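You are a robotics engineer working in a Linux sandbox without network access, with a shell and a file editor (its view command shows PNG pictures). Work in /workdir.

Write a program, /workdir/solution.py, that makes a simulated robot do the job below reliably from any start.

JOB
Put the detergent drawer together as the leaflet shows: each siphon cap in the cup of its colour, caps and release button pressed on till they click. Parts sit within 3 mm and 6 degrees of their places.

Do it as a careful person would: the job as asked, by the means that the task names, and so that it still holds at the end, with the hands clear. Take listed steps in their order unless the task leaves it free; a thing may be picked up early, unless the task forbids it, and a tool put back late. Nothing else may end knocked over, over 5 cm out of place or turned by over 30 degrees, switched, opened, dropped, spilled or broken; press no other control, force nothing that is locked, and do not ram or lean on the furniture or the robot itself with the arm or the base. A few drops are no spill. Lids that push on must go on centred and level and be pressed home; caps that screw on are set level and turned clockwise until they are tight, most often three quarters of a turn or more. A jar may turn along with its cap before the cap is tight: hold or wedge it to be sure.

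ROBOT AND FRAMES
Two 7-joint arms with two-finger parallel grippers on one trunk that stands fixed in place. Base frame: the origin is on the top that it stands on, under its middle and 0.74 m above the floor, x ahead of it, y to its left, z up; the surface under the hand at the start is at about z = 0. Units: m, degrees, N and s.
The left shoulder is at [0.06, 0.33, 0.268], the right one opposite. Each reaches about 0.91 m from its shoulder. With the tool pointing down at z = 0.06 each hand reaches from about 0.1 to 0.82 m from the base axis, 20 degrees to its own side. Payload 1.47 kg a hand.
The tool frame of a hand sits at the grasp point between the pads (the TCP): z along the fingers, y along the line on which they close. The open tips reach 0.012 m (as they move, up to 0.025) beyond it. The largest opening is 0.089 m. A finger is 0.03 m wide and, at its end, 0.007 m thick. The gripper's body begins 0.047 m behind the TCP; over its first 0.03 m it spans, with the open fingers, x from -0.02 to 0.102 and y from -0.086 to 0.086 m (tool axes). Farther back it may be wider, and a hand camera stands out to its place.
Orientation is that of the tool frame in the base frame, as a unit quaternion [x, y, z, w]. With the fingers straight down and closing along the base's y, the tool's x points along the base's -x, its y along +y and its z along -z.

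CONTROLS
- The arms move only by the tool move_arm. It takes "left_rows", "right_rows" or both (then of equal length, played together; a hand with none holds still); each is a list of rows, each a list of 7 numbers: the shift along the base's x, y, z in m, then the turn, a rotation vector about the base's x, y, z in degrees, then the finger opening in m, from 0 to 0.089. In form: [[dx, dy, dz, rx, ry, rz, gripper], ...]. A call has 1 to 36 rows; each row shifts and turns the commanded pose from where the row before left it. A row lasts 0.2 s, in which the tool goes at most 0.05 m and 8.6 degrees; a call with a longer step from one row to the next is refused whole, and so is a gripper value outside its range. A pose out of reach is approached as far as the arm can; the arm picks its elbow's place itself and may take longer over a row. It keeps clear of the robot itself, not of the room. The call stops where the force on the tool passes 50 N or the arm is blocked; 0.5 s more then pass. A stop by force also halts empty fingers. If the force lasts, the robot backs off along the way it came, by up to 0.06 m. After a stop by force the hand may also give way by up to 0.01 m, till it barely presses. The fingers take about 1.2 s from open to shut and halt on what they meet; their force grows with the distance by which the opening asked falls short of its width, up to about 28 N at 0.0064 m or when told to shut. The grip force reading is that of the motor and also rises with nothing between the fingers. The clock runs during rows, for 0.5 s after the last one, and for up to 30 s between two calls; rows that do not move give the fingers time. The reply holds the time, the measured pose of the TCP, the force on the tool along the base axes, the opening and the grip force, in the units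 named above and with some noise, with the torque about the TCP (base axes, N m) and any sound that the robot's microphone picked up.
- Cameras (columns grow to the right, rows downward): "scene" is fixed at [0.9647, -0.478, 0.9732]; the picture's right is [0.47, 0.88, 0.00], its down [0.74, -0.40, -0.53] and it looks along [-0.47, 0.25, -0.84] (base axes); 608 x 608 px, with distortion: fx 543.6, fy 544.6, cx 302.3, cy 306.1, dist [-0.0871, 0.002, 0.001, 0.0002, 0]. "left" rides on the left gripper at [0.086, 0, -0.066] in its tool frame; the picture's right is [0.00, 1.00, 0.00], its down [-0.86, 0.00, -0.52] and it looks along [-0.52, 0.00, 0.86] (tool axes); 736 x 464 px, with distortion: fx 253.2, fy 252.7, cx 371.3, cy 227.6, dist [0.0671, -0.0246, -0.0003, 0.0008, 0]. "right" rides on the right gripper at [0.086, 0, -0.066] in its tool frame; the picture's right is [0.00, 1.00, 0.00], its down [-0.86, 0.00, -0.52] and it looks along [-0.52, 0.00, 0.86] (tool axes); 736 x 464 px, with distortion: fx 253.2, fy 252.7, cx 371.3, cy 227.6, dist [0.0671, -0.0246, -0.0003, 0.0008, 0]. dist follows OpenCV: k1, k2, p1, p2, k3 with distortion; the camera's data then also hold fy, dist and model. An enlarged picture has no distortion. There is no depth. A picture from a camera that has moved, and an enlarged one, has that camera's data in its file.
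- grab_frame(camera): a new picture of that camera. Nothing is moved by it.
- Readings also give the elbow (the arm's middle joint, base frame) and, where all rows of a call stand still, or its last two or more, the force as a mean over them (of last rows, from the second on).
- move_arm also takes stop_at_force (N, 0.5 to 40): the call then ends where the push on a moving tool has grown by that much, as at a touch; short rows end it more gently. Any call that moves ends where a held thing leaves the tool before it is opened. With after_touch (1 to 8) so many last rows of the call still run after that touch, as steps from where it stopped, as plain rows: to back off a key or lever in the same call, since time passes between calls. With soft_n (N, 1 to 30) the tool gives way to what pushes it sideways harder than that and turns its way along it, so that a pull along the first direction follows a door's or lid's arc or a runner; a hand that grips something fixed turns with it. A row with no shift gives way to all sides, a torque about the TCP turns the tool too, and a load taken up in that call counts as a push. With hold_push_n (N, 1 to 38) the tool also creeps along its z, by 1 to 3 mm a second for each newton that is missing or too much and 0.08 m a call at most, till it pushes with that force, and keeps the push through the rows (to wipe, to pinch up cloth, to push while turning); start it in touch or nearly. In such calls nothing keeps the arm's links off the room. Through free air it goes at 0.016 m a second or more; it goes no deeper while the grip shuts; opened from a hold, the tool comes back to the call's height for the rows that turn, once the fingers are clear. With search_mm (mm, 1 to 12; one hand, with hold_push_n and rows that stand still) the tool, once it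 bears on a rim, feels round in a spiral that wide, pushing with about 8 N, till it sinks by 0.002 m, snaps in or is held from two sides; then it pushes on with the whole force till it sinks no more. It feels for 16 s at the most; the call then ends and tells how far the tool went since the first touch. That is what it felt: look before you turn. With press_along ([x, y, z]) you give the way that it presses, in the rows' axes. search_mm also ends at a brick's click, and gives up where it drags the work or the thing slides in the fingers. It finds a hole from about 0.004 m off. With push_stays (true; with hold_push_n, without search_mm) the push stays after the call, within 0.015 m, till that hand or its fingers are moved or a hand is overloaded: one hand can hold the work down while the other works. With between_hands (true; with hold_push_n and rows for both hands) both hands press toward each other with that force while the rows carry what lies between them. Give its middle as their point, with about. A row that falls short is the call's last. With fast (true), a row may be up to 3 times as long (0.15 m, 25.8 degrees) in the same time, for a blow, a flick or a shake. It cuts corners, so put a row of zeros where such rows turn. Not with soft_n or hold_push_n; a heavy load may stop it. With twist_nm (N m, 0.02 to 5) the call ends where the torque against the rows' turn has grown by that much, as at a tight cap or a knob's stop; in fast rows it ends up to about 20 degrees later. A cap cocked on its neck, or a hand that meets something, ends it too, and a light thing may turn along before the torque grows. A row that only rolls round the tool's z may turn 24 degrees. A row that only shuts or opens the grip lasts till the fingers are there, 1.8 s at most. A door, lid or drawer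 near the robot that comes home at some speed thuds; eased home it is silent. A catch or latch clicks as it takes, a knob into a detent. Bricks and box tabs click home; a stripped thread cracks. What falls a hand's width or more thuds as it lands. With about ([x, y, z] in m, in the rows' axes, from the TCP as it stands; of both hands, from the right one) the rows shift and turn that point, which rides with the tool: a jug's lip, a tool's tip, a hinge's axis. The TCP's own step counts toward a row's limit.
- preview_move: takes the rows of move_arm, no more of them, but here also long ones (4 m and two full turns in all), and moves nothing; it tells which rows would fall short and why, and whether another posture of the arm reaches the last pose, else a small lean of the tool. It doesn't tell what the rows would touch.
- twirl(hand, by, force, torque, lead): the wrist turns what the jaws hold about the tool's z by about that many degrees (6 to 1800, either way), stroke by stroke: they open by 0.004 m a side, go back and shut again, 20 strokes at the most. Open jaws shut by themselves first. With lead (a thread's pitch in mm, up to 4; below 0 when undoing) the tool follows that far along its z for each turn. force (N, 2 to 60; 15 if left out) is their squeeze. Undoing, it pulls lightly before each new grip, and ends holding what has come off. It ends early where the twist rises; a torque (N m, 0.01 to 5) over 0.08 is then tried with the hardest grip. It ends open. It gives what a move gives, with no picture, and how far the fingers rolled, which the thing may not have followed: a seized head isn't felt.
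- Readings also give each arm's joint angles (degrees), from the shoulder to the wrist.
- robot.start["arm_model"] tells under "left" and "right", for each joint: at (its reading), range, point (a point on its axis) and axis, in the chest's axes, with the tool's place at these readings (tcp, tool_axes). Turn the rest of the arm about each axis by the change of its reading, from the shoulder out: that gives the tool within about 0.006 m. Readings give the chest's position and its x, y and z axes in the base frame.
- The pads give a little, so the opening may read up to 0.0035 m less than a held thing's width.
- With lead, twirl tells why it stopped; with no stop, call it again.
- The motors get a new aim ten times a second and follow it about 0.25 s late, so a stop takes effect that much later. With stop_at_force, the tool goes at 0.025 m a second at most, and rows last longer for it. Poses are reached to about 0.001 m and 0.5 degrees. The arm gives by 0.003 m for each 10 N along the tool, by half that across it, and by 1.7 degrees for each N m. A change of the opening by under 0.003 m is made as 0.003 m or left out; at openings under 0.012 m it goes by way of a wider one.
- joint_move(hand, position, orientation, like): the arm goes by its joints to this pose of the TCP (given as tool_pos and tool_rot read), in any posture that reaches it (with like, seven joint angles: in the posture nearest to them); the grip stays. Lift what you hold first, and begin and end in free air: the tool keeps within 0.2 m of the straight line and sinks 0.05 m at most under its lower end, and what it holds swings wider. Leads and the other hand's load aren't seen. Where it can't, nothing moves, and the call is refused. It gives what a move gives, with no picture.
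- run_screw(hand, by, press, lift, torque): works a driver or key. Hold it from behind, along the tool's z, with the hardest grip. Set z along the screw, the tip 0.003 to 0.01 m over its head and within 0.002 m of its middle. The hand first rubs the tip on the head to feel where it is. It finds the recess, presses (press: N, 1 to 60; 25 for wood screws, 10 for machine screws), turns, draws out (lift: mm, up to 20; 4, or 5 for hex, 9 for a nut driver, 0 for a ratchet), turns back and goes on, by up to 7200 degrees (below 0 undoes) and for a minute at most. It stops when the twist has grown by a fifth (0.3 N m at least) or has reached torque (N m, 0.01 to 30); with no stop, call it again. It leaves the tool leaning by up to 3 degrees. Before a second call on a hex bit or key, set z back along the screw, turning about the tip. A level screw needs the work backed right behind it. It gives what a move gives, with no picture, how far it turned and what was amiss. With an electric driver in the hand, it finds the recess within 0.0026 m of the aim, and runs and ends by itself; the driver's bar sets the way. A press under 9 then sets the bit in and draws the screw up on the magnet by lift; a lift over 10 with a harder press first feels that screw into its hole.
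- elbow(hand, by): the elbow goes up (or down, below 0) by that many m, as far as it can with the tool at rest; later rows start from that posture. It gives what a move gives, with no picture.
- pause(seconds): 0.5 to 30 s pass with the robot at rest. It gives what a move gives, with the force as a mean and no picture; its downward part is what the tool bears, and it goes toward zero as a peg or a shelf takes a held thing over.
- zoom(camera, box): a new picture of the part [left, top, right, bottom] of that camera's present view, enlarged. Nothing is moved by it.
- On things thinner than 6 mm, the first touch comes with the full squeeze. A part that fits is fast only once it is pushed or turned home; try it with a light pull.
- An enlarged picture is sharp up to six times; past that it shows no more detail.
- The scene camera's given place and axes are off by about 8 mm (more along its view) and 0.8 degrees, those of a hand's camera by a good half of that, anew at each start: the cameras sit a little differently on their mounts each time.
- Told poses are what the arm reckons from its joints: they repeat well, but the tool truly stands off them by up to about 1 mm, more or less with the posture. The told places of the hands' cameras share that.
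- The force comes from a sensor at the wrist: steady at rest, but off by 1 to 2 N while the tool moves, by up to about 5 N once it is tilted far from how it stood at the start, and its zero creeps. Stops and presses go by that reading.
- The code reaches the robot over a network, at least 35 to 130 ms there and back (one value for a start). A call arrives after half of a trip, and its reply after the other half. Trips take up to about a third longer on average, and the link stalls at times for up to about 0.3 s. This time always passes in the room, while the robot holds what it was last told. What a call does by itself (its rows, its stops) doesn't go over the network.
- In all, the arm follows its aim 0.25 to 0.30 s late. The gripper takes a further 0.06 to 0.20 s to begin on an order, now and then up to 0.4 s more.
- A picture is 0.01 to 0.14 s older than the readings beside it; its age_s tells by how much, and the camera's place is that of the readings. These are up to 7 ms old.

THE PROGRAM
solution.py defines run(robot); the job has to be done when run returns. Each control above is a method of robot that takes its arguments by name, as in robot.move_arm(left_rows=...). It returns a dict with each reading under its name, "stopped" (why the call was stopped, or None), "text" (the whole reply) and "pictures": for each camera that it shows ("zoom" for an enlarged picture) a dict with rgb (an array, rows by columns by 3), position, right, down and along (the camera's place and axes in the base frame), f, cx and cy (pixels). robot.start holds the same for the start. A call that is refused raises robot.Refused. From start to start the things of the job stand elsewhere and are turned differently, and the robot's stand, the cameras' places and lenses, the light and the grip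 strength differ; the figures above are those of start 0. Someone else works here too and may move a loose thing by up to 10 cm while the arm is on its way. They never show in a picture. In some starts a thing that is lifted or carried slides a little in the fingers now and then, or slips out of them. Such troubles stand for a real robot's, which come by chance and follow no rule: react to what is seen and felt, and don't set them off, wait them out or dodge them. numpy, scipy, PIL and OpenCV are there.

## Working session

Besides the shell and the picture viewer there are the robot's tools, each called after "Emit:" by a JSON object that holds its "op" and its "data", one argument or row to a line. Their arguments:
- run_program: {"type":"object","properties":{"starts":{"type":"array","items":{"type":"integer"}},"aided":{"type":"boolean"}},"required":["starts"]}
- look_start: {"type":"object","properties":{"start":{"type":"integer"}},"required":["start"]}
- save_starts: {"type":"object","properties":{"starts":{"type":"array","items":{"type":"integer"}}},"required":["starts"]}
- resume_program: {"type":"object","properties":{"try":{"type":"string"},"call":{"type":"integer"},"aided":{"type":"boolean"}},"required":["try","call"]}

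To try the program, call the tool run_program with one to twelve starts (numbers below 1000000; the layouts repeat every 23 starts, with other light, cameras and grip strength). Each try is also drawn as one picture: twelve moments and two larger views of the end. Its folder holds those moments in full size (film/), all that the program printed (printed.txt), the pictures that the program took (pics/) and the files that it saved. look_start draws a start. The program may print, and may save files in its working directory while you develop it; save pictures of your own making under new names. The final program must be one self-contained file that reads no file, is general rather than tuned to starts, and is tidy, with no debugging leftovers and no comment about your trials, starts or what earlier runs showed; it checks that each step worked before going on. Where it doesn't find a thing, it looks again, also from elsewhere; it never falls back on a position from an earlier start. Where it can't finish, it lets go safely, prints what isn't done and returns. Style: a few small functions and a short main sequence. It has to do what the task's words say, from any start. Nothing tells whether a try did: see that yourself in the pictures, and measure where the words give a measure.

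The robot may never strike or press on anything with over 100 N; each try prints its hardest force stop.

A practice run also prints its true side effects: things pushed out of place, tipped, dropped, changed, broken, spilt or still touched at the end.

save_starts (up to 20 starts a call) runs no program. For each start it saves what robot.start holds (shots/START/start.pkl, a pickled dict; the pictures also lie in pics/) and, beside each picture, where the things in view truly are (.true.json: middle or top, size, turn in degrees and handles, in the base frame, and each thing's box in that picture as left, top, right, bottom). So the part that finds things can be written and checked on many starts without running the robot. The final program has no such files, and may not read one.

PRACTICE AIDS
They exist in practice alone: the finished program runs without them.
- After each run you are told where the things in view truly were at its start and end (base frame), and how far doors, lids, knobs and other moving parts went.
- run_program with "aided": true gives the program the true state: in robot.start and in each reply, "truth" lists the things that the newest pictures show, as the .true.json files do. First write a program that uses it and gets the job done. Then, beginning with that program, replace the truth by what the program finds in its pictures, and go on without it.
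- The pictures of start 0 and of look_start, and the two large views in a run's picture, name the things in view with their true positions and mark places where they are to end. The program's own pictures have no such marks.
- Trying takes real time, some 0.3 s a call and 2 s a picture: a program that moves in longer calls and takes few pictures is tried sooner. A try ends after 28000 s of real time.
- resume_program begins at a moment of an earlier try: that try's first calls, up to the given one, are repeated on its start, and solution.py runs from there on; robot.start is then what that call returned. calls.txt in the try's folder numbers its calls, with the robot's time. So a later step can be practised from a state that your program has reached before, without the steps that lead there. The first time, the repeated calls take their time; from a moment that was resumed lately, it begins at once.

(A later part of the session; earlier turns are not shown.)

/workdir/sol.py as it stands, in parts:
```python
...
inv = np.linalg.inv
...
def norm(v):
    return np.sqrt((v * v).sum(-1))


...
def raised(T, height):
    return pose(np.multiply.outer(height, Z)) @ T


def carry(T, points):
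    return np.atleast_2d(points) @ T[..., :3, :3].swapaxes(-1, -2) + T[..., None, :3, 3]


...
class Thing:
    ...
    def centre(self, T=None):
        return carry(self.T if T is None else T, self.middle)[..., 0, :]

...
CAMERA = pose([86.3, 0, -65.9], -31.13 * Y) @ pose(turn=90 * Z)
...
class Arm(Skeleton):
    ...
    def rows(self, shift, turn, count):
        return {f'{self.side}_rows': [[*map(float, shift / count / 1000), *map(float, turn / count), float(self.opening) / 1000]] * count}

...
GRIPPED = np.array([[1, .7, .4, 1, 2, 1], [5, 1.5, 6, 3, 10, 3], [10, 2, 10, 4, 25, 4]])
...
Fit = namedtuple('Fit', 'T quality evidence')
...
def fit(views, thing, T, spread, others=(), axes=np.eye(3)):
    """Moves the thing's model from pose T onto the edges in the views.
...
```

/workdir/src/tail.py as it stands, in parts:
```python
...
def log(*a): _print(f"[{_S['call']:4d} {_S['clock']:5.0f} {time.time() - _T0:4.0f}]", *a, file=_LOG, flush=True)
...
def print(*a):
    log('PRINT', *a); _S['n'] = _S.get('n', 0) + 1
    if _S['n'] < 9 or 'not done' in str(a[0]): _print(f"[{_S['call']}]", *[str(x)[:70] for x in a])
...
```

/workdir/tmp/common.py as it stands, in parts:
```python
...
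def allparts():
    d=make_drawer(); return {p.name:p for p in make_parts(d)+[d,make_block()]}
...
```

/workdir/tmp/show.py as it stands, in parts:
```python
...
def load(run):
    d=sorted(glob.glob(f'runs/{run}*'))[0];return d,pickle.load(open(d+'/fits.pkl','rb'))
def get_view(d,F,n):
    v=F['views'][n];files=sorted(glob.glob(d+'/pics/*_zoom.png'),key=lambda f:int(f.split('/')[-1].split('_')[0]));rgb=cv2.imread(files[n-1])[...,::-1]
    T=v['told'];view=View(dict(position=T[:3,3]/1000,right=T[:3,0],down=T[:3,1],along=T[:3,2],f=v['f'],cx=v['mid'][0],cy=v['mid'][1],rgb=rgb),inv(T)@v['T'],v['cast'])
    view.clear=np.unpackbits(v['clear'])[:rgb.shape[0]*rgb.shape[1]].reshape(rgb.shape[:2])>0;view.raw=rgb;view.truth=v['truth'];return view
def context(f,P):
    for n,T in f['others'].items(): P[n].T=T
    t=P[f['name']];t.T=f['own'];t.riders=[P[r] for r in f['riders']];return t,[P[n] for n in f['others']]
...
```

```bash
cd /workdir && cat > tmp/stat.py <<'EOF'
import glob,re,sys,collections
S=collections.defaultdict(list)
for pat in sys.argv[1:]:
  for f in sorted(glob.glob(f'runs/{pat}*/log.txt')):
    run=f.split('/')[1];cur=None
    for l in open(f):
        m=re.search(r'\] (INSERT|LINE_UP) (\w+(?: cup| cap)?)',l)
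        if m and m[1]=='INSERT': cur=[run,0,0,l[1:5].strip()];S[m[2]].append(cur)
        elif m and cur: cur[1]+=1
        elif 'hold_push_n' in l and cur: cur[2]+=1
for n,v in S.items():
    print(n,len(v),'inserts; wiggles',dict(sorted(collections.Counter(c[2] for c in v).items())),'; retried:',[(c[0][:3]+c[0][9:],c[3],c[1]) for c in v if c[1]>1])
EOF
python3 tmp/stat.py 026 027 028 029 030; W=170 tmp/lg 030_start210 137 175 | grep -v "joint_move\|fit drawer" | head -50
```

```text
divider 40 inserts; wiggles {0: 29, 1: 8, 3: 3} ; retried: [('027134', '54', 2), ('030206', '52', 2)]
flap 41 inserts; wiggles {0: 27, 1: 8, 2: 1, 3: 1, 4: 2, 5: 1, 9: 1} ; retried: [('0265', '73', 3), ('028139', '164', 2), ('030210', '85', 3), ('030210', '138', 2)]
blue cup 38 inserts; wiggles {0: 34, 1: 2, 3: 1, 5: 1} ; retried: [('027122', '122', 2)]
green cup 39 inserts; wiggles {0: 38, 1: 1} ; retried: []
blue cap 39 inserts; wiggles {0: 24, 1: 15} ; retried: []
green cap 37 inserts; wiggles {0: 19, 1: 18} ; retried: []
cover 31 inserts; wiggles {0: 29, 1: 2} ; retried: []
button 35 inserts; wiggles {0: 20, 1: 15} ; retried: []
front 35 inserts; wiggles {0: 8, 1: 17, 2: 4, 3: 2, 5: 1, 9: 3} ; retried: [('0264', '421', 3), ('027129', '424', 3), ('029145', '655', 3), ('030206', '492', 2)]
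[137 212 918] mv l n5 d[0. 0. 33.6] o0.0 -> p [266.5 300.3 115.3] F [-0.7 0.3 -0.2] w3.9 g26.4 
[137 212 918] -> False 46.6 [-1. -0.4 46.5]
[137 212 918] SET_DOWN
[137 212 920] PRINT flap: no place to put it down
[137 212 920] RECOVER
[138 215 934] mv l n5 d[0. 0. 56.4] o0.0 -> p [265.8 300.5 171.2] F [-0.2 0.5 0.1] w3.9 g25.9 
[138 215 934] INSERT flap
[139 216 940] LINE_UP flap [0. 0. 46.]
[141 216 945] fit flap q0.87 e89 c[250.7 303.3 133.5] yaw168.7 z[0.01, -0.01, 1.0] d[-0.1 0.5 0.1] r[1.2 0.3 -0.7] ERR[-4.3 0.3 -3.5] yaw-100.0 tilt4
[141 216 945] fit flap q0.89 e94 c[251. 302.9 134.] yaw169.6 z[-0.09, 0.02, 1.0] d[0.2 0.1 0.6] r[-0.4 -5.4 0.2] ERR[-4. -0.1 -3.] yaw-100.0 tilt4
[141 216 945] fit flap q0.82 e72 c[241.4 304.8 130.6] yaw169.6 z[0.22, -0.03, 0.98] d[-9.4 2. -2.7] r[2.5 12.2 0.2] ERR[-13.6 1.8 -6.4] yaw-100.0 tilt4
[142 218 951] mv l n4 d[-0.1 0.1 -56.6] r[-1.1 -0.4 0.4] o0.0 -> p [267.1 300.3 114.2] F [-0.7 0.3 -0.3] w3.9 g26.0 
[144 218 956] fit flap q0.83 e82 c[250.9 302.4 76.] yaw169.3 z[-0.01, 0.01, 1.0] d[0.3 -0.2 -0.1] r[-0.2 -0.4 0.3] ERR[-4.1 0.4 -4.] yaw-100.0 tilt3
[144 218 956] fit flap q0.75 e64 c[253.5 302.1 78.9] yaw168.9 z[0.03, -0.0, 1.0] d[3. -0.5 2.8] r[0.2 1.5 -0.1] ERR[-1.5 0.1 -1.1] yaw-100.0 tilt3
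[144 218 956] fit flap q0.85 e79 c[248. 302.7 72.5] yaw170.2 z[-0.17, 0.04, 0.99] d[-2.6 0.1 -3.7] r[-2.4 -9.5 1.1] ERR[-7. 0.7 -7.5] yaw-100.0 tilt3
[145 220 960] mv l n1 d[0.7 0. 0.4] r[0. 0.6 -0.2] o0.0 -> p [268.6 300.1 115.3] F [-0.5 0.4 -0.1] w3.9 g25.7 
[145 220 960] LOWER
[146 222 968] mv l n20 d[0. 0. -23.] o0.0 saf=2.5 -> p [268.5 300. 109.1] F [-0.1 0.3 0.5] w3.9 g25.8 stopped in row 8 (left hand): force by as much as was asked; the com
[147 225 980] mv l n12 d[0. 0. 0.] o0.0 hold_push_n=2.5 press_along=[0, 0, -1] -> p [268.5 299.9 109.] F [-0.9 0.5 3.4] w3.9 g26.1 
[148 226 983] mv l n1 d[0. 0. 1.5] o0.0 -> p [268.3 299.9 109.7] F [-0.4 0.6 0.1] w3.9 g25.5 
[149 227 989] mv l n34 d[0. 0. -40.4] o0.0 saf=2.5 -> p [269.2 300. 109.] F [-0.2 0.3 0.4] w3.9 g25.8 stopped in row 3 (left hand): force by as much as was asked; the com
[150 230 1001] mv l n12 d[0. 0. 0.] o0.0 hold_push_n=2.5 press_along=[0, 0, -1] -> p [268.8 300.5 108.9] F [-0.4 -0.4 3.2] w3.9 g25.4 
[151 231 1004] mv l n1 d[0. 0. 1.5] o0.0 -> p [268.8 300.3 109.9] F [-0.2 0.3 -0.1] w3.9 g25.7 
[152 232 1009] mv l n34 d[0. 0. -40.6] o0.0 saf=2.5 -> p [269.1 300. 108.9] F [-0.5 0.7 0.5] w3.9 g26.0 stopped in row 3 (left hand): force by as much as was asked; the c
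[153 236 1023] mv l n12 d[0. 0. 0.] o0.0 hold_push_n=2.5 press_along=[0, 0, -1] -> p [268.9 299.9 108.9] F [-0.9 -0.2 3.7] w3.9 g25.3 
[154 236 1027] mv l n1 d[0. 0. 1.5] o0.0 -> p [268.2 299.7 109.7] F [-0.3 0.3 0.1] w3.9 g26.0 
[155 238 1030] mv l n34 d[0. 0. -40.4] o0.0 saf=2.5 -> p [268.3 299.8 108.9] F [-0.6 0.3 0.5] w3.9 g26.1 stopped in row 3 (left hand): force by as much as was asked; the 
[156 238 1032] fit flap q0.57 e16 c[251.4 302.4 70.8] yaw168.6 z[0.01, 0.01, 1.0] d[-0.1 0. 0.] r[-0.2 0.1 -0.3] ERR[-3.6 0.4 -4.2] yaw-100.0 tilt4
[156 238 1032] fit flap q0.67 e39 c[254.1 302.4 73.5] yaw167.3 z[0.04, 0.0, 1.0] d[2.5 0. 2.7] r[0.4 1.8 -1.6] ERR[-0.9 0.4 -1.5] yaw-100.0 tilt4
[156 238 1032] fit flap q0.59 e20 c[249.6 303.3 70.4] yaw167.4 z[-0.01, 0.01, 1.0] d[-2. 0.9 -0.4] r[0. -1.2 -1.5] ERR[-5.4 1.3 -4.6] yaw-100.0 tilt4
[157 239 1035] mv l n1 d[0. 0. 6.6] o0.0 -> p [268.2 300.2 115.2] F [-0.3 0.3 -0.2] w3.9 g26.2 
[157 239 1035] LINE_UP flap [1. -0.2 46.]
[159 239 1039] fit flap q0.70 e44 c[253.8 302.3 79.4] yaw166.9 z[0.04, 0.0, 1.0] d[0.1 -0. -0.] r[-0.2 -0.1 -0.4] ERR[-1.2 0.3 -1.6] yaw-100.0 tilt4
[159 239 1039] fit flap q0.73 e49 c[253.8 302.3 79.4] yaw166.9 z[0.04, 0.0, 1.0] d[0.2 -0. 0.] r[-0.2 -0.1 -0.4] ERR[-1.2 0.3 -1.6] yaw-100.0 tilt4
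[159 239 1039] fit flap q0.72 e48 c[253.8 302.3 79.4] yaw166.9 z[0.04, 0.0, 1.0] d[0.2 -0. 0.] r[-0.2 -0.1 -0.4] ERR[-1.2 0.3 -1.6] yaw-100.0 tilt4
[160 240 1044] mv l n1 d[-3.4 -1.3 -2.7] r[-0. -2. 2.1] o0.0 -> p [265.2 299.3 112.8] F [0. 0.3 0.] w3.9 g25.5 
[162 240 1049] fit flap q0.80 e69 c[252.2 301.2 76.7] yaw169.7 z[-0.0, -0.0, 1.0] d[0.1 0.2 0.1] r[0.3 -0.2 0.5] ERR[-0.8 0.2 -1.3] yaw-98.0 tilt2
[162 240 1049] fit flap q0.82 e72 c[250.3 301.5 74.4] yaw169.6 z[-0.03, 0.0, 1.0] d[-1.9 0.5 -2.2] r[0.2 -1.7 0.4] ERR[-2.7 0.5 -3.6] yaw-98.0 tilt2
[162 240 1049] fit flap q0.66 e32 c[252.5 301.2 85.] yaw169.7 z[0.06, -0.01, 1.0] d[0.3 0.1 8.4] r[1.1 3.7 0.5] ERR[-0.5 0.2 7.] yaw-98.0 tilt2
[163 242 1053] mv l n1 d[-0.6 -0.6 -0.4] r[-0.4 0.3 -0.7] o0.0 -> p [264.2 298.4 112.7] F [-0.3 0.4 0.] w3.9 g25.7 
[163 242 1053] LOWER
[164 243 1059] mv l n20 d[0. 0. -23.] o0.0 saf=2.5 -> p [265.1 298.2 108.5] F [-0.5 0.4 0.7] w3.9 g26.2 stopped in row 6 (left hand): force by as much as was asked; the c
[165 246 1071] mv l n12 d[0. 0. 0.] o0.0 hold_push_n=2.5 press_along=[0, 0, -1] -> p [264.6 298.2 106.9] F [-0.4 -0.7 3.] w3.9 g25.5 
[166 247 1074] mv l n1 d[0. 0. 1.5] o0.0 -> p [264.5 298.1 106.9] F [-0.5 0.1 0.5] w3.9 g25.8 
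[167 249 1078] mv l n34 d[0. 0. -40.2] o0.0 saf=2.5 -> p [264.5 298.2 106.9] F [-0.4 0.1 0.3] w3.9 g25.8 stopped in row 3 (left hand): force by as much as was asked; the 
[168 252 1093] mv l n12 d[0. 0. 0.] o0.0 hold_push_n=2.5 press_along=[0, 0, -1] -> p [264.4 298. 103.] F [-0.4 -0.3 0.] w3.9 g25.8 
[169 252 1097] mv l n1 d[0. 0. 1.5] o0.0 -> p [264.5 298.1 104.3] F [-0.3 0.1 -0.3] w3.9 g25.8 
[170 260 1132] mv l n32 d[0. 0. -37.6] o0.0 saf=2.5 -> p [264.7 298.2 66.6] F [-0.8 0.3 1.7] w3.9 g26.3 
[171 260 1135] fit flap q0.00 e-1000 c[251.6 300.2 30.7] yaw168.6 z[0.0, 0.0, 1.0] d[0. 0. 0.] ERR[-1.4 0.2 -1.3] yaw-99.0 tilt2
[171 260 1135] fit flap q0.00 e-1000 c[251.6 300.2 30.7] yaw168.6 z[0.0, 0.0, 1.0] d[0. 0. 0.] ERR[-1.4 0.2 -1.3] yaw-99.0 tilt2
```

```bash
cd /workdir && grep -E "^\[ *(85|88|91|94) .*zoom" runs/030_start210/log.txt; python3 tmp/show.py 030_start210 $(grep -E "^\[ *(85|88|91|94) .*zoom" runs/030_start210/log.txt | sed 's/.*pic \([0-9]*\).*/\1/' | paste -sd,)
```

```text
[  85   133  509]  zoom left pic 35 [201 167 530 374]
[  88   135  526]  zoom left pic 37 [199 169 529 377]
[  91   137  539]  zoom left pic 39 [204 169 523 370]
[  94   139  551]  zoom left pic 41 [210 169 518 363]
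```

View /workdir/tmp/v.png

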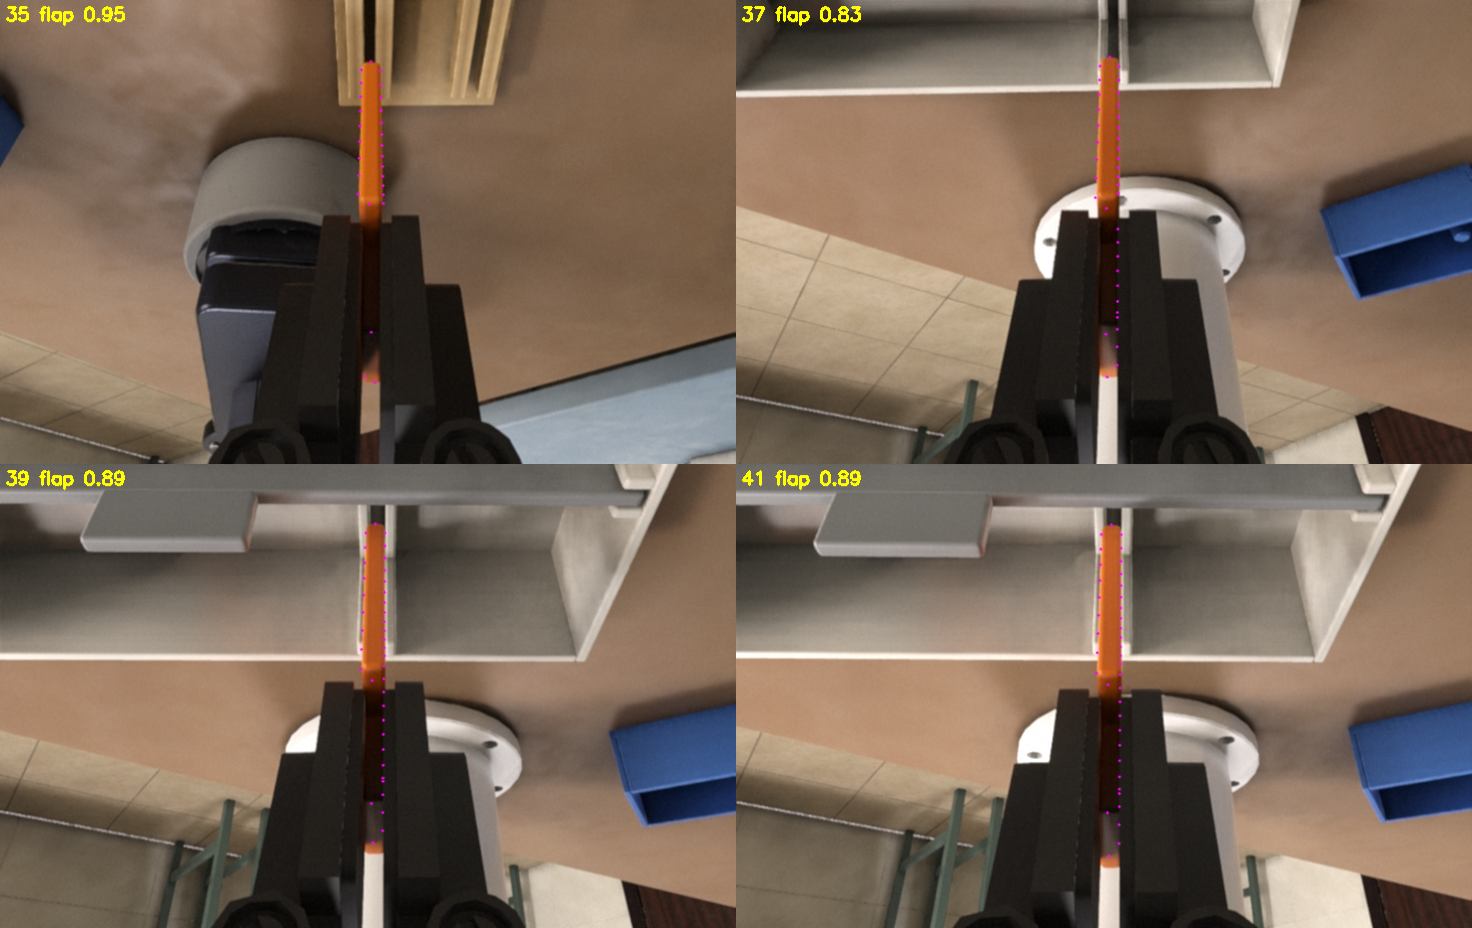

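```bash
cd /workdir && cat > tmp/slide.py <<'EOF'
from show import *
import collections
P=allparts();rows=collections.defaultdict(list)
for d in sorted(glob.glob('runs/02[6789]*')+glob.glob('runs/030*')):
    try: F=pickle.load(open(d+'/fits.pkl','rb'))
    except Exception: continue
    seen=set();prev=None
    for f in F['fits']:
        if np.allclose(f['spread'],GRIPPED[0]) and f['pic'] not in seen:
            seen.add(f['pic']);v=F['views'][f['pic']];t=v['truth'].get(f['name'])
            if not t: continue
            tool=v['told']@inv(CAMERA);c=carry(inv(tool),1000*np.array(t['centre']))[0]
            if prev and prev[0]==f['name'] and v['call']-prev[1]<8 and norm(c-prev[2])<25 and norm(c-prev[2])>2.2:
                dl=c-prev[2];rows[f['name']].append((d[5:8]+d[14:],v['call'],dl.round(1).tolist(),'tilt',prev[3],t['tilt'],'lean',round(np.degrees(np.arccos(-tool[2,2]))),'dz',round((tool[:3,:3]@dl)[2],1)))
            prev=f['name'],v['call'],c,t['tilt']
for n,r in rows.items():
    print(n,len(r))
    for x in r[:14]: print('  ',*x)
EOF
python3 tmp/slide.py
```

```text
/workdir/tmp/slide.py:14: RuntimeWarning: invalid value encountered in arccos
  dl=c-prev[2];rows[f['name']].append((d[5:8]+d[14:],v['call'],dl.round(1).tolist(),'tilt',prev[3],t['tilt'],'lean',round(np.degrees(np.arccos(-tool[2,2]))),'dz',round((tool[:3,:3]@dl)[2],1)))
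Traceback (most recent call last):
  File "/workdir/tmp/slide.py", line 14, in <module>
    dl=c-prev[2];rows[f['name']].append((d[5:8]+d[14:],v['call'],dl.round(1).tolist(),'tilt',prev[3],t['tilt'],'lean',round(np.degrees(np.arccos(-tool[2,2]))),'dz',round((tool[:3,:3]@dl)[2],1)))
                                                                                                                      ~~~~~^^^^^^^^^^^^^^^^^^^^^^^^^^^^^^^^^^^
ValueError: cannot convert float NaN to integer
```

```bash
cd /workdir && sed -i 's/np.arccos(-tool\[2,2\])/np.arccos(min(1,-tool[2,2]))/' tmp/slide.py; python3 tmp/slide.py
```

```text
divider 14
   02611 55 [-2.7, -1.0, 0.0] tilt 0 1 lean 1 dz -0.0
   0268 52 [0.6, 0.7, 4.7] tilt 0 1 lean 0 dz -4.7
   0269 68 [-0.7, -0.1, 7.7] tilt 0 1 lean 0 dz -7.7
   027122 54 [1.6, -0.8, 2.4] tilt 1 0 lean 0 dz -2.4
   027132 57 [2.2, 1.7, -0.2] tilt 0 1 lean 0 dz 0.2
   027135 63 [2.1, -0.6, -0.8] tilt 0 1 lean 1 dz 0.8
   028138 55 [-1.5, -1.4, 0.8] tilt 0 30 lean 1 dz -0.8
   028138 83 [0.2, -4.8, -0.3] tilt 90 0 lean 45 dz 0.3
   029138 54 [-2.0, -1.7, 0.9] tilt 0 0 lean 15 dz -0.4
   029145 54 [-2.2, -0.8, 0.5] tilt 0 0 lean 0 dz -0.5
   029155 58 [1.5, 2.2, -0.3] tilt 0 0 lean 1 dz 0.3
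   030200 55 [-2.0, 1.0, 4.5] tilt 0 3 lean 0 dz -4.5
   030202 54 [2.8, 0.5, -0.8] tilt 0 1 lean 0 dz 0.8
   030207 57 [-2.9, 0.1, 1.4] tilt 0 5 lean 21 dz -0.3
blue cup 18
   02611 102 [-2.5, -0.7, -0.1] tilt 0 1 lean 1 dz 0.2
   02621 116 [-3.6, -3.0, -0.5] tilt 0 1 lean 1 dz 0.5
   0264 133 [5.2, -0.2, -0.2] tilt 0 0 lean 0 dz 0.2
   027118 123 [2.4, -0.6, 0.2] tilt 0 0 lean 0 dz -0.2
   027122 126 [-1.0, -1.0, 2.9] tilt 0 0 lean 0 dz -2.9
   027125 122 [-5.2, -0.4, -0.3] tilt 0 1 lean 0 dz 0.2
   027128 122 [0.1, -2.4, -0.4] tilt 0 0 lean 0 dz 0.4
   027130 114 [-1.8, -1.2, 0.7] tilt 0 0 lean 15 dz -0.2
   028138 179 [-2.8, -0.9, 0.1] tilt 0 1 lean 1 dz -0.1
   028155 188 [2.9, -1.7, 0.1] tilt 0 0 lean 0 dz -0.1
   029138 135 [0.7, -2.8, -0.1] tilt 0 0 lean 1 dz 0.1
   029145 113 [1.9, -0.6, 7.4] tilt 0 1 lean 15 dz -7.6
   030200 120 [1.2, -1.7, 0.8] tilt 0 1 lean 1 dz -0.8
   030201 107 [1.4, 2.5, -0.1] tilt 0 0 lean 0 dz 0.1
blue cap 27
   02611 158 [-2.1, -1.0, -1.6] tilt 90 1 lean 44 dz 2.6
   02621 265 [1.6, 2.9, -2.4] tilt 90 2 lean 46 dz 2.8
   0264 180 [-3.1, -0.9, -0.8] tilt 90 1 lean 46 dz 2.7
   0265 231 [-2.4, 1.6, 0.3] tilt 0 1 lean 1 dz -0.3
   0268 180 [-0.8, -1.2, 1.7] tilt 90 0 lean 46 dz -1.8
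   027125 189 [0.8, 2.1, 3.3] tilt 90 2 lean 44 dz -2.8
   027128 172 [-0.7, -0.8, -2.3] tilt 90 1 lean 45 dz 2.1
   027129 187 [-0.7, 1.0, -2.6] tilt 90 0 lean 45 dz 2.4
   027129 207 [-4.2, 1.3, 0.4] tilt 0 1 lean 1 dz -0.4
   027130 204 [-1.9, -1.2, 0.0] tilt 90 2 lean 43 dz -1.4
   027130 223 [2.1, 0.9, -0.5] tilt 1 0 lean 1 dz 0.5
   027131 200 [-1.8, -1.7, 0.3] tilt 0 1 lean 1 dz -0.4
   027132 159 [-2.3, 1.7, -2.7] tilt 90 0 lean 45 dz 3.5
   028138 237 [0.6, -1.1, -2.0] tilt 90 1 lean 44 dz 1.1
green cap 31
   02611 220 [-2.6, 0.3, 0.2] tilt 90 1 lean 45 dz 1.7
   02612 216 [-1.8, -1.7, 0.3] tilt 0 1 lean 0 dz -0.3
   02621 312 [1.3, -0.8, -10.4] tilt 90 25 lean 1 dz 10.4
   02621 333 [-2.3, 2.2, 1.2] tilt 90 1 lean 44 dz 0.7
   02621 373 [-1.6, -2.7, -2.0] tilt 90 2 lean 43 dz 2.5
   02621 395 [2.3, 1.4, 1.2] tilt 90 0 lean 45 dz 0.8
   0264 256 [0.3, -1.4, 2.7] tilt 90 0 lean 45 dz -2.2
   0268 237 [-0.8, 3.3, 1.3] tilt 90 1 lean 44 dz -0.3
   0269 250 [-1.9, 1.1, 1.7] tilt 90 0 lean 45 dz 0.1
   0269 269 [-0.1, -2.2, 0.6] tilt 0 1 lean 0 dz -0.5
   027125 260 [3.3, 0.8, 0.8] tilt 90 1 lean 44 dz -2.9
   027128 223 [-1.4, 2.2, -2.1] tilt 90 1 lean 44 dz 2.5
   027129 240 [0.0, -2.5, 2.2] tilt 90 1 lean 44 dz -1.5
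   028138 308 [-0.8, -2.7, -3.3] tilt 90 1 lean 45 dz 1.7
cover 27
   02611 290 [3.5, -2.9, -0.1] tilt 0 1 lean 0 dz 0.2
   02621 454 [1.1, -2.2, 0.8] tilt 1 3 lean 30 dz -1.2
   0264 325 [2.3, 2.1, -0.2] tilt 0 1 lean 1 dz 0.2
   0265 322 [-2.1, -1.4, -0.2] tilt 0 0 lean 0 dz 0.2
   0268 288 [1.9, 1.5, -0.3] tilt 0 0 lean 0 dz 0.3
   027125 309 [1.1, 3.0, -0.1] tilt 0 1 lean 1 dz 0.1
   027128 271 [-3.2, -0.6, 0.2] tilt 0 1 lean 1 dz -0.2
   027129 299 [2.3, -3.2, -0.5] tilt 0 1 lean 15 dz -0.1
   027130 324 [-2.5, 1.6, -0.6] tilt 0 0 lean 0 dz 0.6
   028138 359 [-1.5, -2.0, -0.9] tilt 0 87 lean 45 dz -0.4
   028155 356 [2.1, 2.8, -1.6] tilt 0 90 lean 45 dz 2.6
   029138 348 [-0.1, -1.4, -2.4] tilt 0 90 lean 45 dz 1.7
   029138 395 [-2.0, 1.4, 0.9] tilt 169 75 lean 45 dz -2.1
   029138 420 [-3.3, -3.6, 4.1] tilt 0 0 lean 0 dz -4.1
button 33
   02611 374 [1.4, -4.5, -1.5] tilt 90 89 lean 14 dz 1.8
   02611 393 [2.6, -4.2, -1.1] tilt 90 0 lean 45 dz 2.6
   02611 412 [-3.0, 0.8, 0.3] tilt 0 1 lean 0 dz -0.3
   02612 277 [-0.8, -3.1, 1.4] tilt 90 1 lean 44 dz -0.5
   0264 352 [-0.2, -2.4, -1.3] tilt 90 5 lean 50 dz 0.9
   0264 373 [-2.7, -2.2, 0.3] tilt 0 0 lean 0 dz -0.4
   0265 345 [-2.0, -0.9, -1.0] tilt 90 90 lean 30 dz -0.1
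   0265 385 [2.3, -1.2, -0.3] tilt 0 0 lean 1 dz 0.3
   0268 311 [-0.8, 3.4, -1.2] tilt 90 0 lean 45 dz 1.5
   0268 330 [10.4, -0.8, 3.4] tilt 0 2 lean 0 dz -3.3
   0268 351 [-2.4, 0.1, 0.6] tilt 0 1 lean 0 dz -0.6
   0269 359 [-0.9, 1.4, 2.2] tilt 90 1 lean 44 dz -0.9
   027125 352 [2.7, 4.5, -0.5] tilt 90 1 lean 45 dz 2.3
   027128 297 [3.8, -1.0, -0.3] tilt 90 4 lean 42 dz 2.7
front 36
   02611 443 [-4.3, 3.0, 0.3] tilt 0 1 lean 1 dz -0.3
   02612 328 [-0.6, 2.4, -0.4] tilt 0 0 lean 0 dz 0.4
   0264 426 [3.2, 1.3, 0.2] tilt 1 2 lean 2 dz -0.2
   0268 399 [-2.2, -0.5, 6.8] tilt 90 88 lean 15 dz -7.1
   0268 452 [-0.3, 0.9, -2.3] tilt 90 5 lean 49 dz 1.7
   0268 504 [1.5, 2.9, -1.1] tilt 80 0 lean 45 dz -0.3
   0269 413 [2.6, 0.4, 0.2] tilt 0 1 lean 1 dz -0.3
   027118 372 [-1.1, -0.5, 4.8] tilt 1 1 lean 1 dz -4.8
   027125 409 [4.9, 2.5, 0.3] tilt 0 1 lean 1 dz -0.4
   027125 555 [-5.7, -1.7, 2.5] tilt 42 43 lean 0 dz -2.5
   027125 592 [2.2, -0.3, 1.6] tilt 90 1 lean 50 dz -2.7
   027128 344 [3.0, -2.3, -0.5] tilt 0 0 lean 0 dz 0.5
   027129 427 [1.3, 2.0, 0.0] tilt 0 3 lean 2 dz -0.1
   027129 477 [-0.5, -2.9, -0.0] tilt 2 2 lean 2 dz 0.1
flap 20
   02612 74 [3.1, -0.7, 0.6] tilt 0 1 lean 1 dz -0.6
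   02621 92 [-3.0, 2.3, 1.0] tilt 0 0 lean 14 dz -0.2
   0264 101 [-2.2, -1.1, -0.0] tilt 0 0 lean 1 dz -0.0
   0268 76 [2.9, 1.5, 0.6] tilt 0 0 lean 0 dz -0.6
   0268 79 [-0.1, 0.2, 4.2] tilt 0 1 lean 1 dz -4.2
   0268 85 [0.6, -0.5, 3.1] tilt 0 1 lean 1 dz -3.1
   0269 93 [1.6, 0.3, 5.2] tilt 0 1 lean 1 dz -5.2
   027125 99 [3.2, -1.6, 0.2] tilt 0 1 lean 0 dz -0.2
   027129 78 [0.4, -2.9, 0.1] tilt 0 0 lean 0 dz -0.1
   027131 73 [-2.7, -0.9, -0.2] tilt 0 0 lean 0 dz 0.2
   027135 87 [-1.7, -1.5, -0.4] tilt 0 1 lean 0 dz 0.4
   028138 136 [-1.1, -2.0, -3.2] tilt 90 0 lean 45 dz 3.0
   028139 169 [-0.8, -2.0, -0.5] tilt 90 6 lean 40 dz -0.0
   028155 157 [1.9, 3.4, -0.3] tilt 90 1 lean 44 dz -1.1
green cup 14
   02621 185 [-2.4, 0.7, 5.0] tilt 72 6 lean 27 dz -5.5
   0264 157 [-3.3, -1.5, 0.6] tilt 0 0 lean 1 dz -0.6
   0268 152 [2.9, 3.1, -0.1] tilt 0 1 lean 0 dz 0.1
   027125 146 [2.2, 4.0, 0.8] tilt 0 1 lean 0 dz -0.9
   027128 146 [-0.9, 2.3, 0.1] tilt 0 0 lean 1 dz -0.1
   027132 136 [3.4, 2.0, 0.8] tilt 0 0 lean 0 dz -0.8
   027134 183 [-2.9, 1.7, 0.2] tilt 0 0 lean 1 dz -0.2
   027135 133 [0.5, 2.2, 4.0] tilt 0 0 lean 15 dz -3.8
   027135 152 [-1.5, 2.3, 0.2] tilt 0 0 lean 0 dz -0.2
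   028155 212 [3.4, 4.1, -0.8] tilt 0 1 lean 0 dz 0.8
   030201 131 [-2.9, 2.0, -0.7] tilt 0 0 lean 0 dz 0.7
   030203 157 [-1.0, -3.3, -0.2] tilt 0 1 lean 1 dz 0.2
   030204 127 [0.8, 3.2, -0.6] tilt 0 0 lean 15 dz 0.8
   030211 146 [-2.1, 1.5, 0.7] tilt 0 0 lean 1 dz -0.7
```

```bash
cd /workdir && cat > tmp/slide2.py <<'EOF'
from show import *
import collections
P=allparts();names=sys.argv[1].split(',');out=[]
for d in sorted(glob.glob('runs/02[679]*')+glob.glob('runs/030*')):
    try: F=pickle.load(open(d+'/fits.pkl','rb'))
    except Exception: continue
    seen=set()
    for f in F['fits']:
        if f['name'] in names and np.allclose(f['spread'],GRIPPED[0]) and f['pic'] not in seen:
            seen.add(f['pic']);t=F['views'][f['pic']]['truth'].get(f['name'])
            if not t or t['tilt']>30: continue
            v=get_view(d,F,f['pic']);part,others=context(f,P);T=f['T0']
            tries=[(T,GRIPPED[0]),(raised(T,-4),np.array([1,.7,3,1,2,1])),(T,GRIPPED[1]),(T,GRIPPED[2])]
            fits=[fit([v],part,a,s,others,f['axes']) for a,s in tries]
            out.append(dict(run=d[5:8]+d[14:],call=F['views'][f['pic']]['call'],name=part.name,T0=T,fits=[tuple(x) for x in fits],t=t))
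pickle.dump(out,open(f'tmp/slide_{names[0]}.pkl','wb'))
EOF
(python3 tmp/slide2.py flap & python3 tmp/slide2.py divider; wait); cat > tmp/slide3.py <<'EOF'
from common import *
P=allparts()
for name in sys.argv[1].split(','):
  R=pickle.load(open(f'tmp/slide_{name}.pkl','rb'));part=P[name];print(name,len(R))
  def choose(fits,idx,margins):
    best=None
    for k,m in zip(idx,margins):
        f=Fit(*fits[k])
        if best is None or f.evidence>best[1].evidence+m*(.1*abs(best[1].evidence)+6): best=k,f
        if best[1].quality>.93: break
    return best
  for r in R:
    a=choose(r['fits'],[0,2,3],[0,1,1]);b=choose(r['fits'],[0,1,2,3],[0,1,2,3])
    if a[0] or b[0]:
        c=1000*np.array(r['t']['centre']);e=lambda T:f"{(part.centre(T)-c).round(1)} t{np.degrees(np.arccos(min(1,T[2,2]))):.0f}"
        print(r['run'],r['call'],'tilt',r['t']['tilt'],'prior',e(r['T0']),'| old',a[0],e(a[1].T),'| new',b[0],e(b[1].T),'|',[(round(float(f[1]),2),round(f[2])) for f in r['fits']])
EOF
python3 tmp/slide3.py flap,divider
```

```text
flap 158
02611 85 tilt 0 prior [ 2.4 -0.1 -0.6] t1 | old 3 [ 4.6  2.5 -4.5] t3 | new 0 [ 2.7 -0.7 -0.7] t1 | [(0.6, 16), (0.58, 14), (0.55, 14), (0.64, 26)]
02612 80 tilt 0 prior [-0.6 -1.9 -0.6] t0 | old 3 [-1.9 -4.2 -4.5] t5 | new 0 [-0.6 -1.7 -0.8] t1 | [(0.75, 38), (0.74, 40), (0.75, 40), (0.88, 62)]
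0264 101 tilt 0 prior [-0.1 -2.9 -0.7] t0 | old 0 [-0.2 -2.8 -0.7] t1 | new 1 [-0.1 -2.8 -2. ] t2 | [(0.83, 95), (0.88, 115), (0.83, 95), (0.83, 95)]
0264 116 tilt 1 prior [ 0.4 -2.6 -1.6] t0 | old 2 [ 1.  -3.3 -4.8] t11 | new 0 [-0.  -2.6 -1.8] t1 | [(0.65, 27), (0.64, 26), (0.62, 39), (0.6, 25)]
0265 82 tilt 0 prior [-1.2 -1.7 -1. ] t0 | old 3 [-2.1 -3.2 -4.3] t6 | new 0 [-1.3 -1.7 -1.1] t0 | [(0.58, 13), (0.53, 5), (0.53, 9), (0.69, 32)]
0265 85 tilt 0 prior [-1.3 -0.3 -2.9] t11 | old 2 [-1.3 -1.7 -0.5] t1 | new 2 [-1.3 -1.7 -0.5] t1 | [(0.5, 0), (0.37, -43), (0.82, 94), (0.82, 94)]
0265 108 tilt 0 prior [-0.5 -2.4 -1.1] t1 | old 2 [-1.4 -4.  -4.6] t6 | new 2 [-1.4 -4.  -4.6] t6 | [(0.57, 11), (0.54, 7), (0.64, 26), (0.67, 31)]
0265 113 tilt 9 prior [ 0.3  1.2 -1.2] t1 | old 2 [-0.8 -2.3 -1. ] t9 | new 2 [-0.8 -2.3 -1. ] t9 | [(0.38, -39), (0.4, -34), (0.86, 103), (0.86, 103)]
0268 79 tilt 1 prior [1.3 1.8 3.9] t0 | old 2 [ 1.5  1.8 -1.1] t1 | new 1 [ 1.5  1.8 -1.1] t1 | [(0.56, 20), (0.89, 134), (0.89, 130), (0.91, 137)]
0268 85 tilt 1 prior [0.7 1.9 2.2] t0 | old 2 [-0.2  2.6 -1.7] t1 | new 1 [-0.2  2.6 -1.7] t1 | [(0.74, 49), (0.81, 65), (0.8, 62), (0.79, 59)]
0269 93 tilt 1 prior [1.6 0.  4. ] t0 | old 2 [ 1.7  0.1 -0.9] t1 | new 1 [ 1.7  0.1 -0.9] t1 | [(0.57, 24), (0.84, 115), (0.84, 114), (0.82, 109)]
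027122 90 tilt 1 prior [ 1.2 -1.1 -0.8] t1 | old 0 [ 0.9 -1.1 -0.7] t1 | new 1 [ 1.1 -1.1 -0.8] t1 | [(0.64, 22), (0.68, 31), (0.63, 24), (0.42, -16)]
027125 105 tilt 1 prior [ 2.2  1.5 -1.2] t0 | old 2 [ 1.2  3.  -2.8] t10 | new 2 [ 1.2  3.  -2.8] t10 | [(0.58, 13), (0.6, 18), (0.62, 37), (0.61, 33)]
027132 87 tilt 0 prior [ 0.8  1.3 -1.8] t1 | old 2 [ 0.4  2.9 -5.8] t9 | new 1 [ 0.4  0.4 -4.4] t2 | [(0.52, 3), (0.57, 13), (0.57, 19), (0.56, 13)]
029145 88 tilt 0 prior [-1.1  0.3  2.9] t0 | old 2 [-0.8  0.3 -2.1] t3 | new 1 [-1.1  0.3 -0.8] t0 | [(0.66, 48), (0.85, 111), (0.79, 91), (0.79, 90)]
029145 97 tilt 0 prior [-0.3 -0.  -0.4] t0 | old 2 [-0.7 -0.3 -0.5] t1 | new 1 [-1.8 -0.8 -2. ] t0 | [(0.66, 28), (0.73, 43), (0.76, 48), (0.58, 15)]
030200 85 tilt 1 prior [ 0.9  0.8 -1.2] t0 | old 2 [-0.1  1.3 -6.4] t12 | new 0 [-0.   1.1 -1.8] t1 | [(0.69, 31), (0.67, 30), (0.63, 41), (0.68, 29)]
030201 85 tilt 0 prior [-1.6  1.5 -1.5] t0 | old 0 [-1.5  1.5 -1.4] t0 | new 1 [-1.4  1.8 -2.5] t3 | [(0.81, 87), (0.82, 103), (0.8, 92), (0.81, 86)]
030202 80 tilt 1 prior [-1.2  0.5  3.5] t1 | old 2 [-1.2  0.4 -0.5] t1 | new 1 [-1.2  0.4 -0.5] t1 | [(0.73, 74), (0.87, 123), (0.87, 118), (0.86, 115)]
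030205 105 tilt 0 prior [-1.9 -1.7 -1.5] t1 | old 0 [-2.3 -1.1 -1.7] t1 | new 1 [-2.6 -0.7 -2.1] t1 | [(0.6, 19), (0.64, 27), (0.4, -35), (0.48, -5)]
030206 106 tilt 0 prior [-1.7 -0.5 -1.4] t0 | old 2 [-1.9 -0.3 -1.6] t1 | new 0 [-1.9 -0.4 -1.4] t1 | [(0.74, 40), (0.73, 40), (0.78, 51), (0.76, 42)]
030208 100 tilt 1 prior [-1.1  0.5 -0.9] t0 | old 3 [-0.7  1.  -0.6] t1 | new 0 [-1.3  0.9 -1.2] t1 | [(0.65, 25), (0.67, 28), (0.65, 25), (0.75, 40)]
030210 124 tilt 4 prior [-1.9 -0.4 -1. ] t3 | old 0 [-1.3 -0.4 -1. ] t2 | new 1 [-1.  -0.5 -0.7] t2 | [(0.72, 52), (0.75, 63), (0.74, 58), (0.76, 59)]
030210 141 tilt 4 prior [-4.2 -0.2 -3.7] t0 | old 2 [-3.8  0.3 -2.9] t5 | new 1 [-4.9  0.1 -6.2] t1 | [(0.75, 63), (0.87, 94), (0.85, 79), (0.91, 90)]
030210 156 tilt 4 prior [-3.4  0.3 -4.3] t1 | old 2 [-0.6 -0.  -0.9] t4 | new 1 [-3.4  0.2 -8.9] t1 | [(0.6, 24), (0.66, 38), (0.71, 49), (0.67, 39)]
030211 104 tilt 0 prior [ 1.  -0.2 -1.3] t0 | old 3 [ 2.2 -1.3 -3.4] t11 | new 3 [ 2.2 -1.3 -3.4] t11 | [(0.6, 18), (0.59, 16), (0.56, 16), (0.68, 44)]
divider 147
0268 52 tilt 1 prior [0.5 1.7 3.9] t0 | old 2 [ 0.   1.4 -1.4] t1 | new 1 [ 0.   1.4 -1.4] t1 | [(0.54, 37), (0.93, 441), (0.93, 425), (0.93, 430)]
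0269 68 tilt 1 prior [1.5 0.4 6.4] t1 | old 2 [ 1.2 -0.2 -0.9] t1 | new 1 [ 1.1 -0.1 -0.9] t1 | [(0.47, -30), (0.88, 399), (0.86, 366), (0.88, 394)]
0269 71 tilt 0 prior [ 1.3 -0.4 -1.4] t0 | old 3 [ 1.5 -0.5 -1.1] t0 | new 0 [ 1.4 -0.4 -1.2] t0 | [(0.84, 367), (0.86, 394), (0.86, 388), (0.91, 447)]
027116 63 tilt 0 prior [-0.2  1.6 -0.4] t0 | old 3 [0.9 5.9 3.9] t3 | new 3 [0.9 5.9 3.9] t3 | [(0.75, 222), (0.73, 205), (0.73, 204), (0.86, 326)]
027122 54 tilt 0 prior [ 1.  -0.4  1.9] t0 | old 2 [ 1.2 -0.1 -0.7] t0 | new 1 [ 1.1 -0.1 -0.7] t0 | [(0.86, 382), (0.94, 471), (0.94, 458), (0.95, 467)]
027133 70 tilt 0 prior [-0.9  1.4 -0.4] t0 | old 0 [-0.7  1.5 -0.3] t0 | new 1 [-1.2  1.6  0.2] t0 | [(0.74, 202), (0.77, 235), (0.7, 178), (0.75, 217)]
027134 54 tilt 0 prior [0.3 1.7 3.3] t0 | old 2 [-0.1  1.2 -0.5] t1 | new 1 [ 0.   1.4 -0.5] t1 | [(0.8, 308), (0.95, 461), (0.95, 446), (0.95, 449)]
027134 83 tilt 1 prior [-1.8  0.9 -0.6] t1 | old 0 [-1.8  0.9 -0.6] t1 | new 1 [-2.2  1.   0.1] t3 | [(0.84, 309), (0.88, 367), (0.89, 219), (0.77, 257)]
030200 55 tilt 3 prior [-0.7 -0.7  3.4] t0 | old 2 [ 1.   0.9 -1.3] t3 | new 1 [ 1.   0.9 -1.2] t3 | [(0.72, 228), (0.85, 363), (0.86, 355), (0.86, 363)]
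030201 58 tilt 0 prior [-1.4  1.9 -0.8] t0 | old 0 [-1.4  1.7 -0.7] t0 | new 1 [-1.3  2.  -0.9] t0 | [(0.87, 367), (0.9, 415), (0.81, 314), (0.83, 335)]
030203 75 tilt 0 prior [-2.1 -0.2 -1.3] t0 | old 2 [-4.2  1.3 -4.7] t4 | new 0 [-2.  -0.2 -1.3] t1 | [(0.78, 194), (0.79, 206), (0.95, 239), (0.96, 231)]
030206 79 tilt 1 prior [-0.3 -0.8 -1.3] t1 | old 2 [ 0.3 -3.9 -3.5] t2 | new 0 [-0.4 -0.8 -1.2] t1 | [(0.78, 284), (0.78, 291), (0.84, 341), (0.78, 289)]
030207 52 tilt 0 prior [-1.3 -2.4 -0.6] t1 | old 2 [-7.7 -4.8 -4.9] t5 | new 0 [-1.  -2.5 -0.8] t1 | [(0.83, 242), (0.84, 258), (0.89, 288), (0.85, 272)]
030207 57 tilt 5 prior [-5.1  4.3 -3.9] t0 | old 2 [-1.8 -1.9 -0.6] t4 | new 2 [-1.8 -1.9 -0.6] t4 | [(0.65, 156), (0.79, 310), (0.93, 456), (0.79, 302)]
030208 74 tilt 0 prior [-0.5  0.5 -1. ] t0 | old 2 [ 1.7  2.6 -4.9] t5 | new 0 [-1.1  0.2 -0.9] t3 | [(0.83, 231), (0.97, 234), (0.95, 267), (0.97, 234)]
030209 67 tilt 0 prior [ 0.4  1.1 -1.5] t0 | old 3 [-1.2 -1.8 -5.4] t2 | new 3 [-1.2 -1.8 -5.4] t2 | [(0.69, 160), (0.69, 163), (0.69, 164), (0.92, 238)]
```

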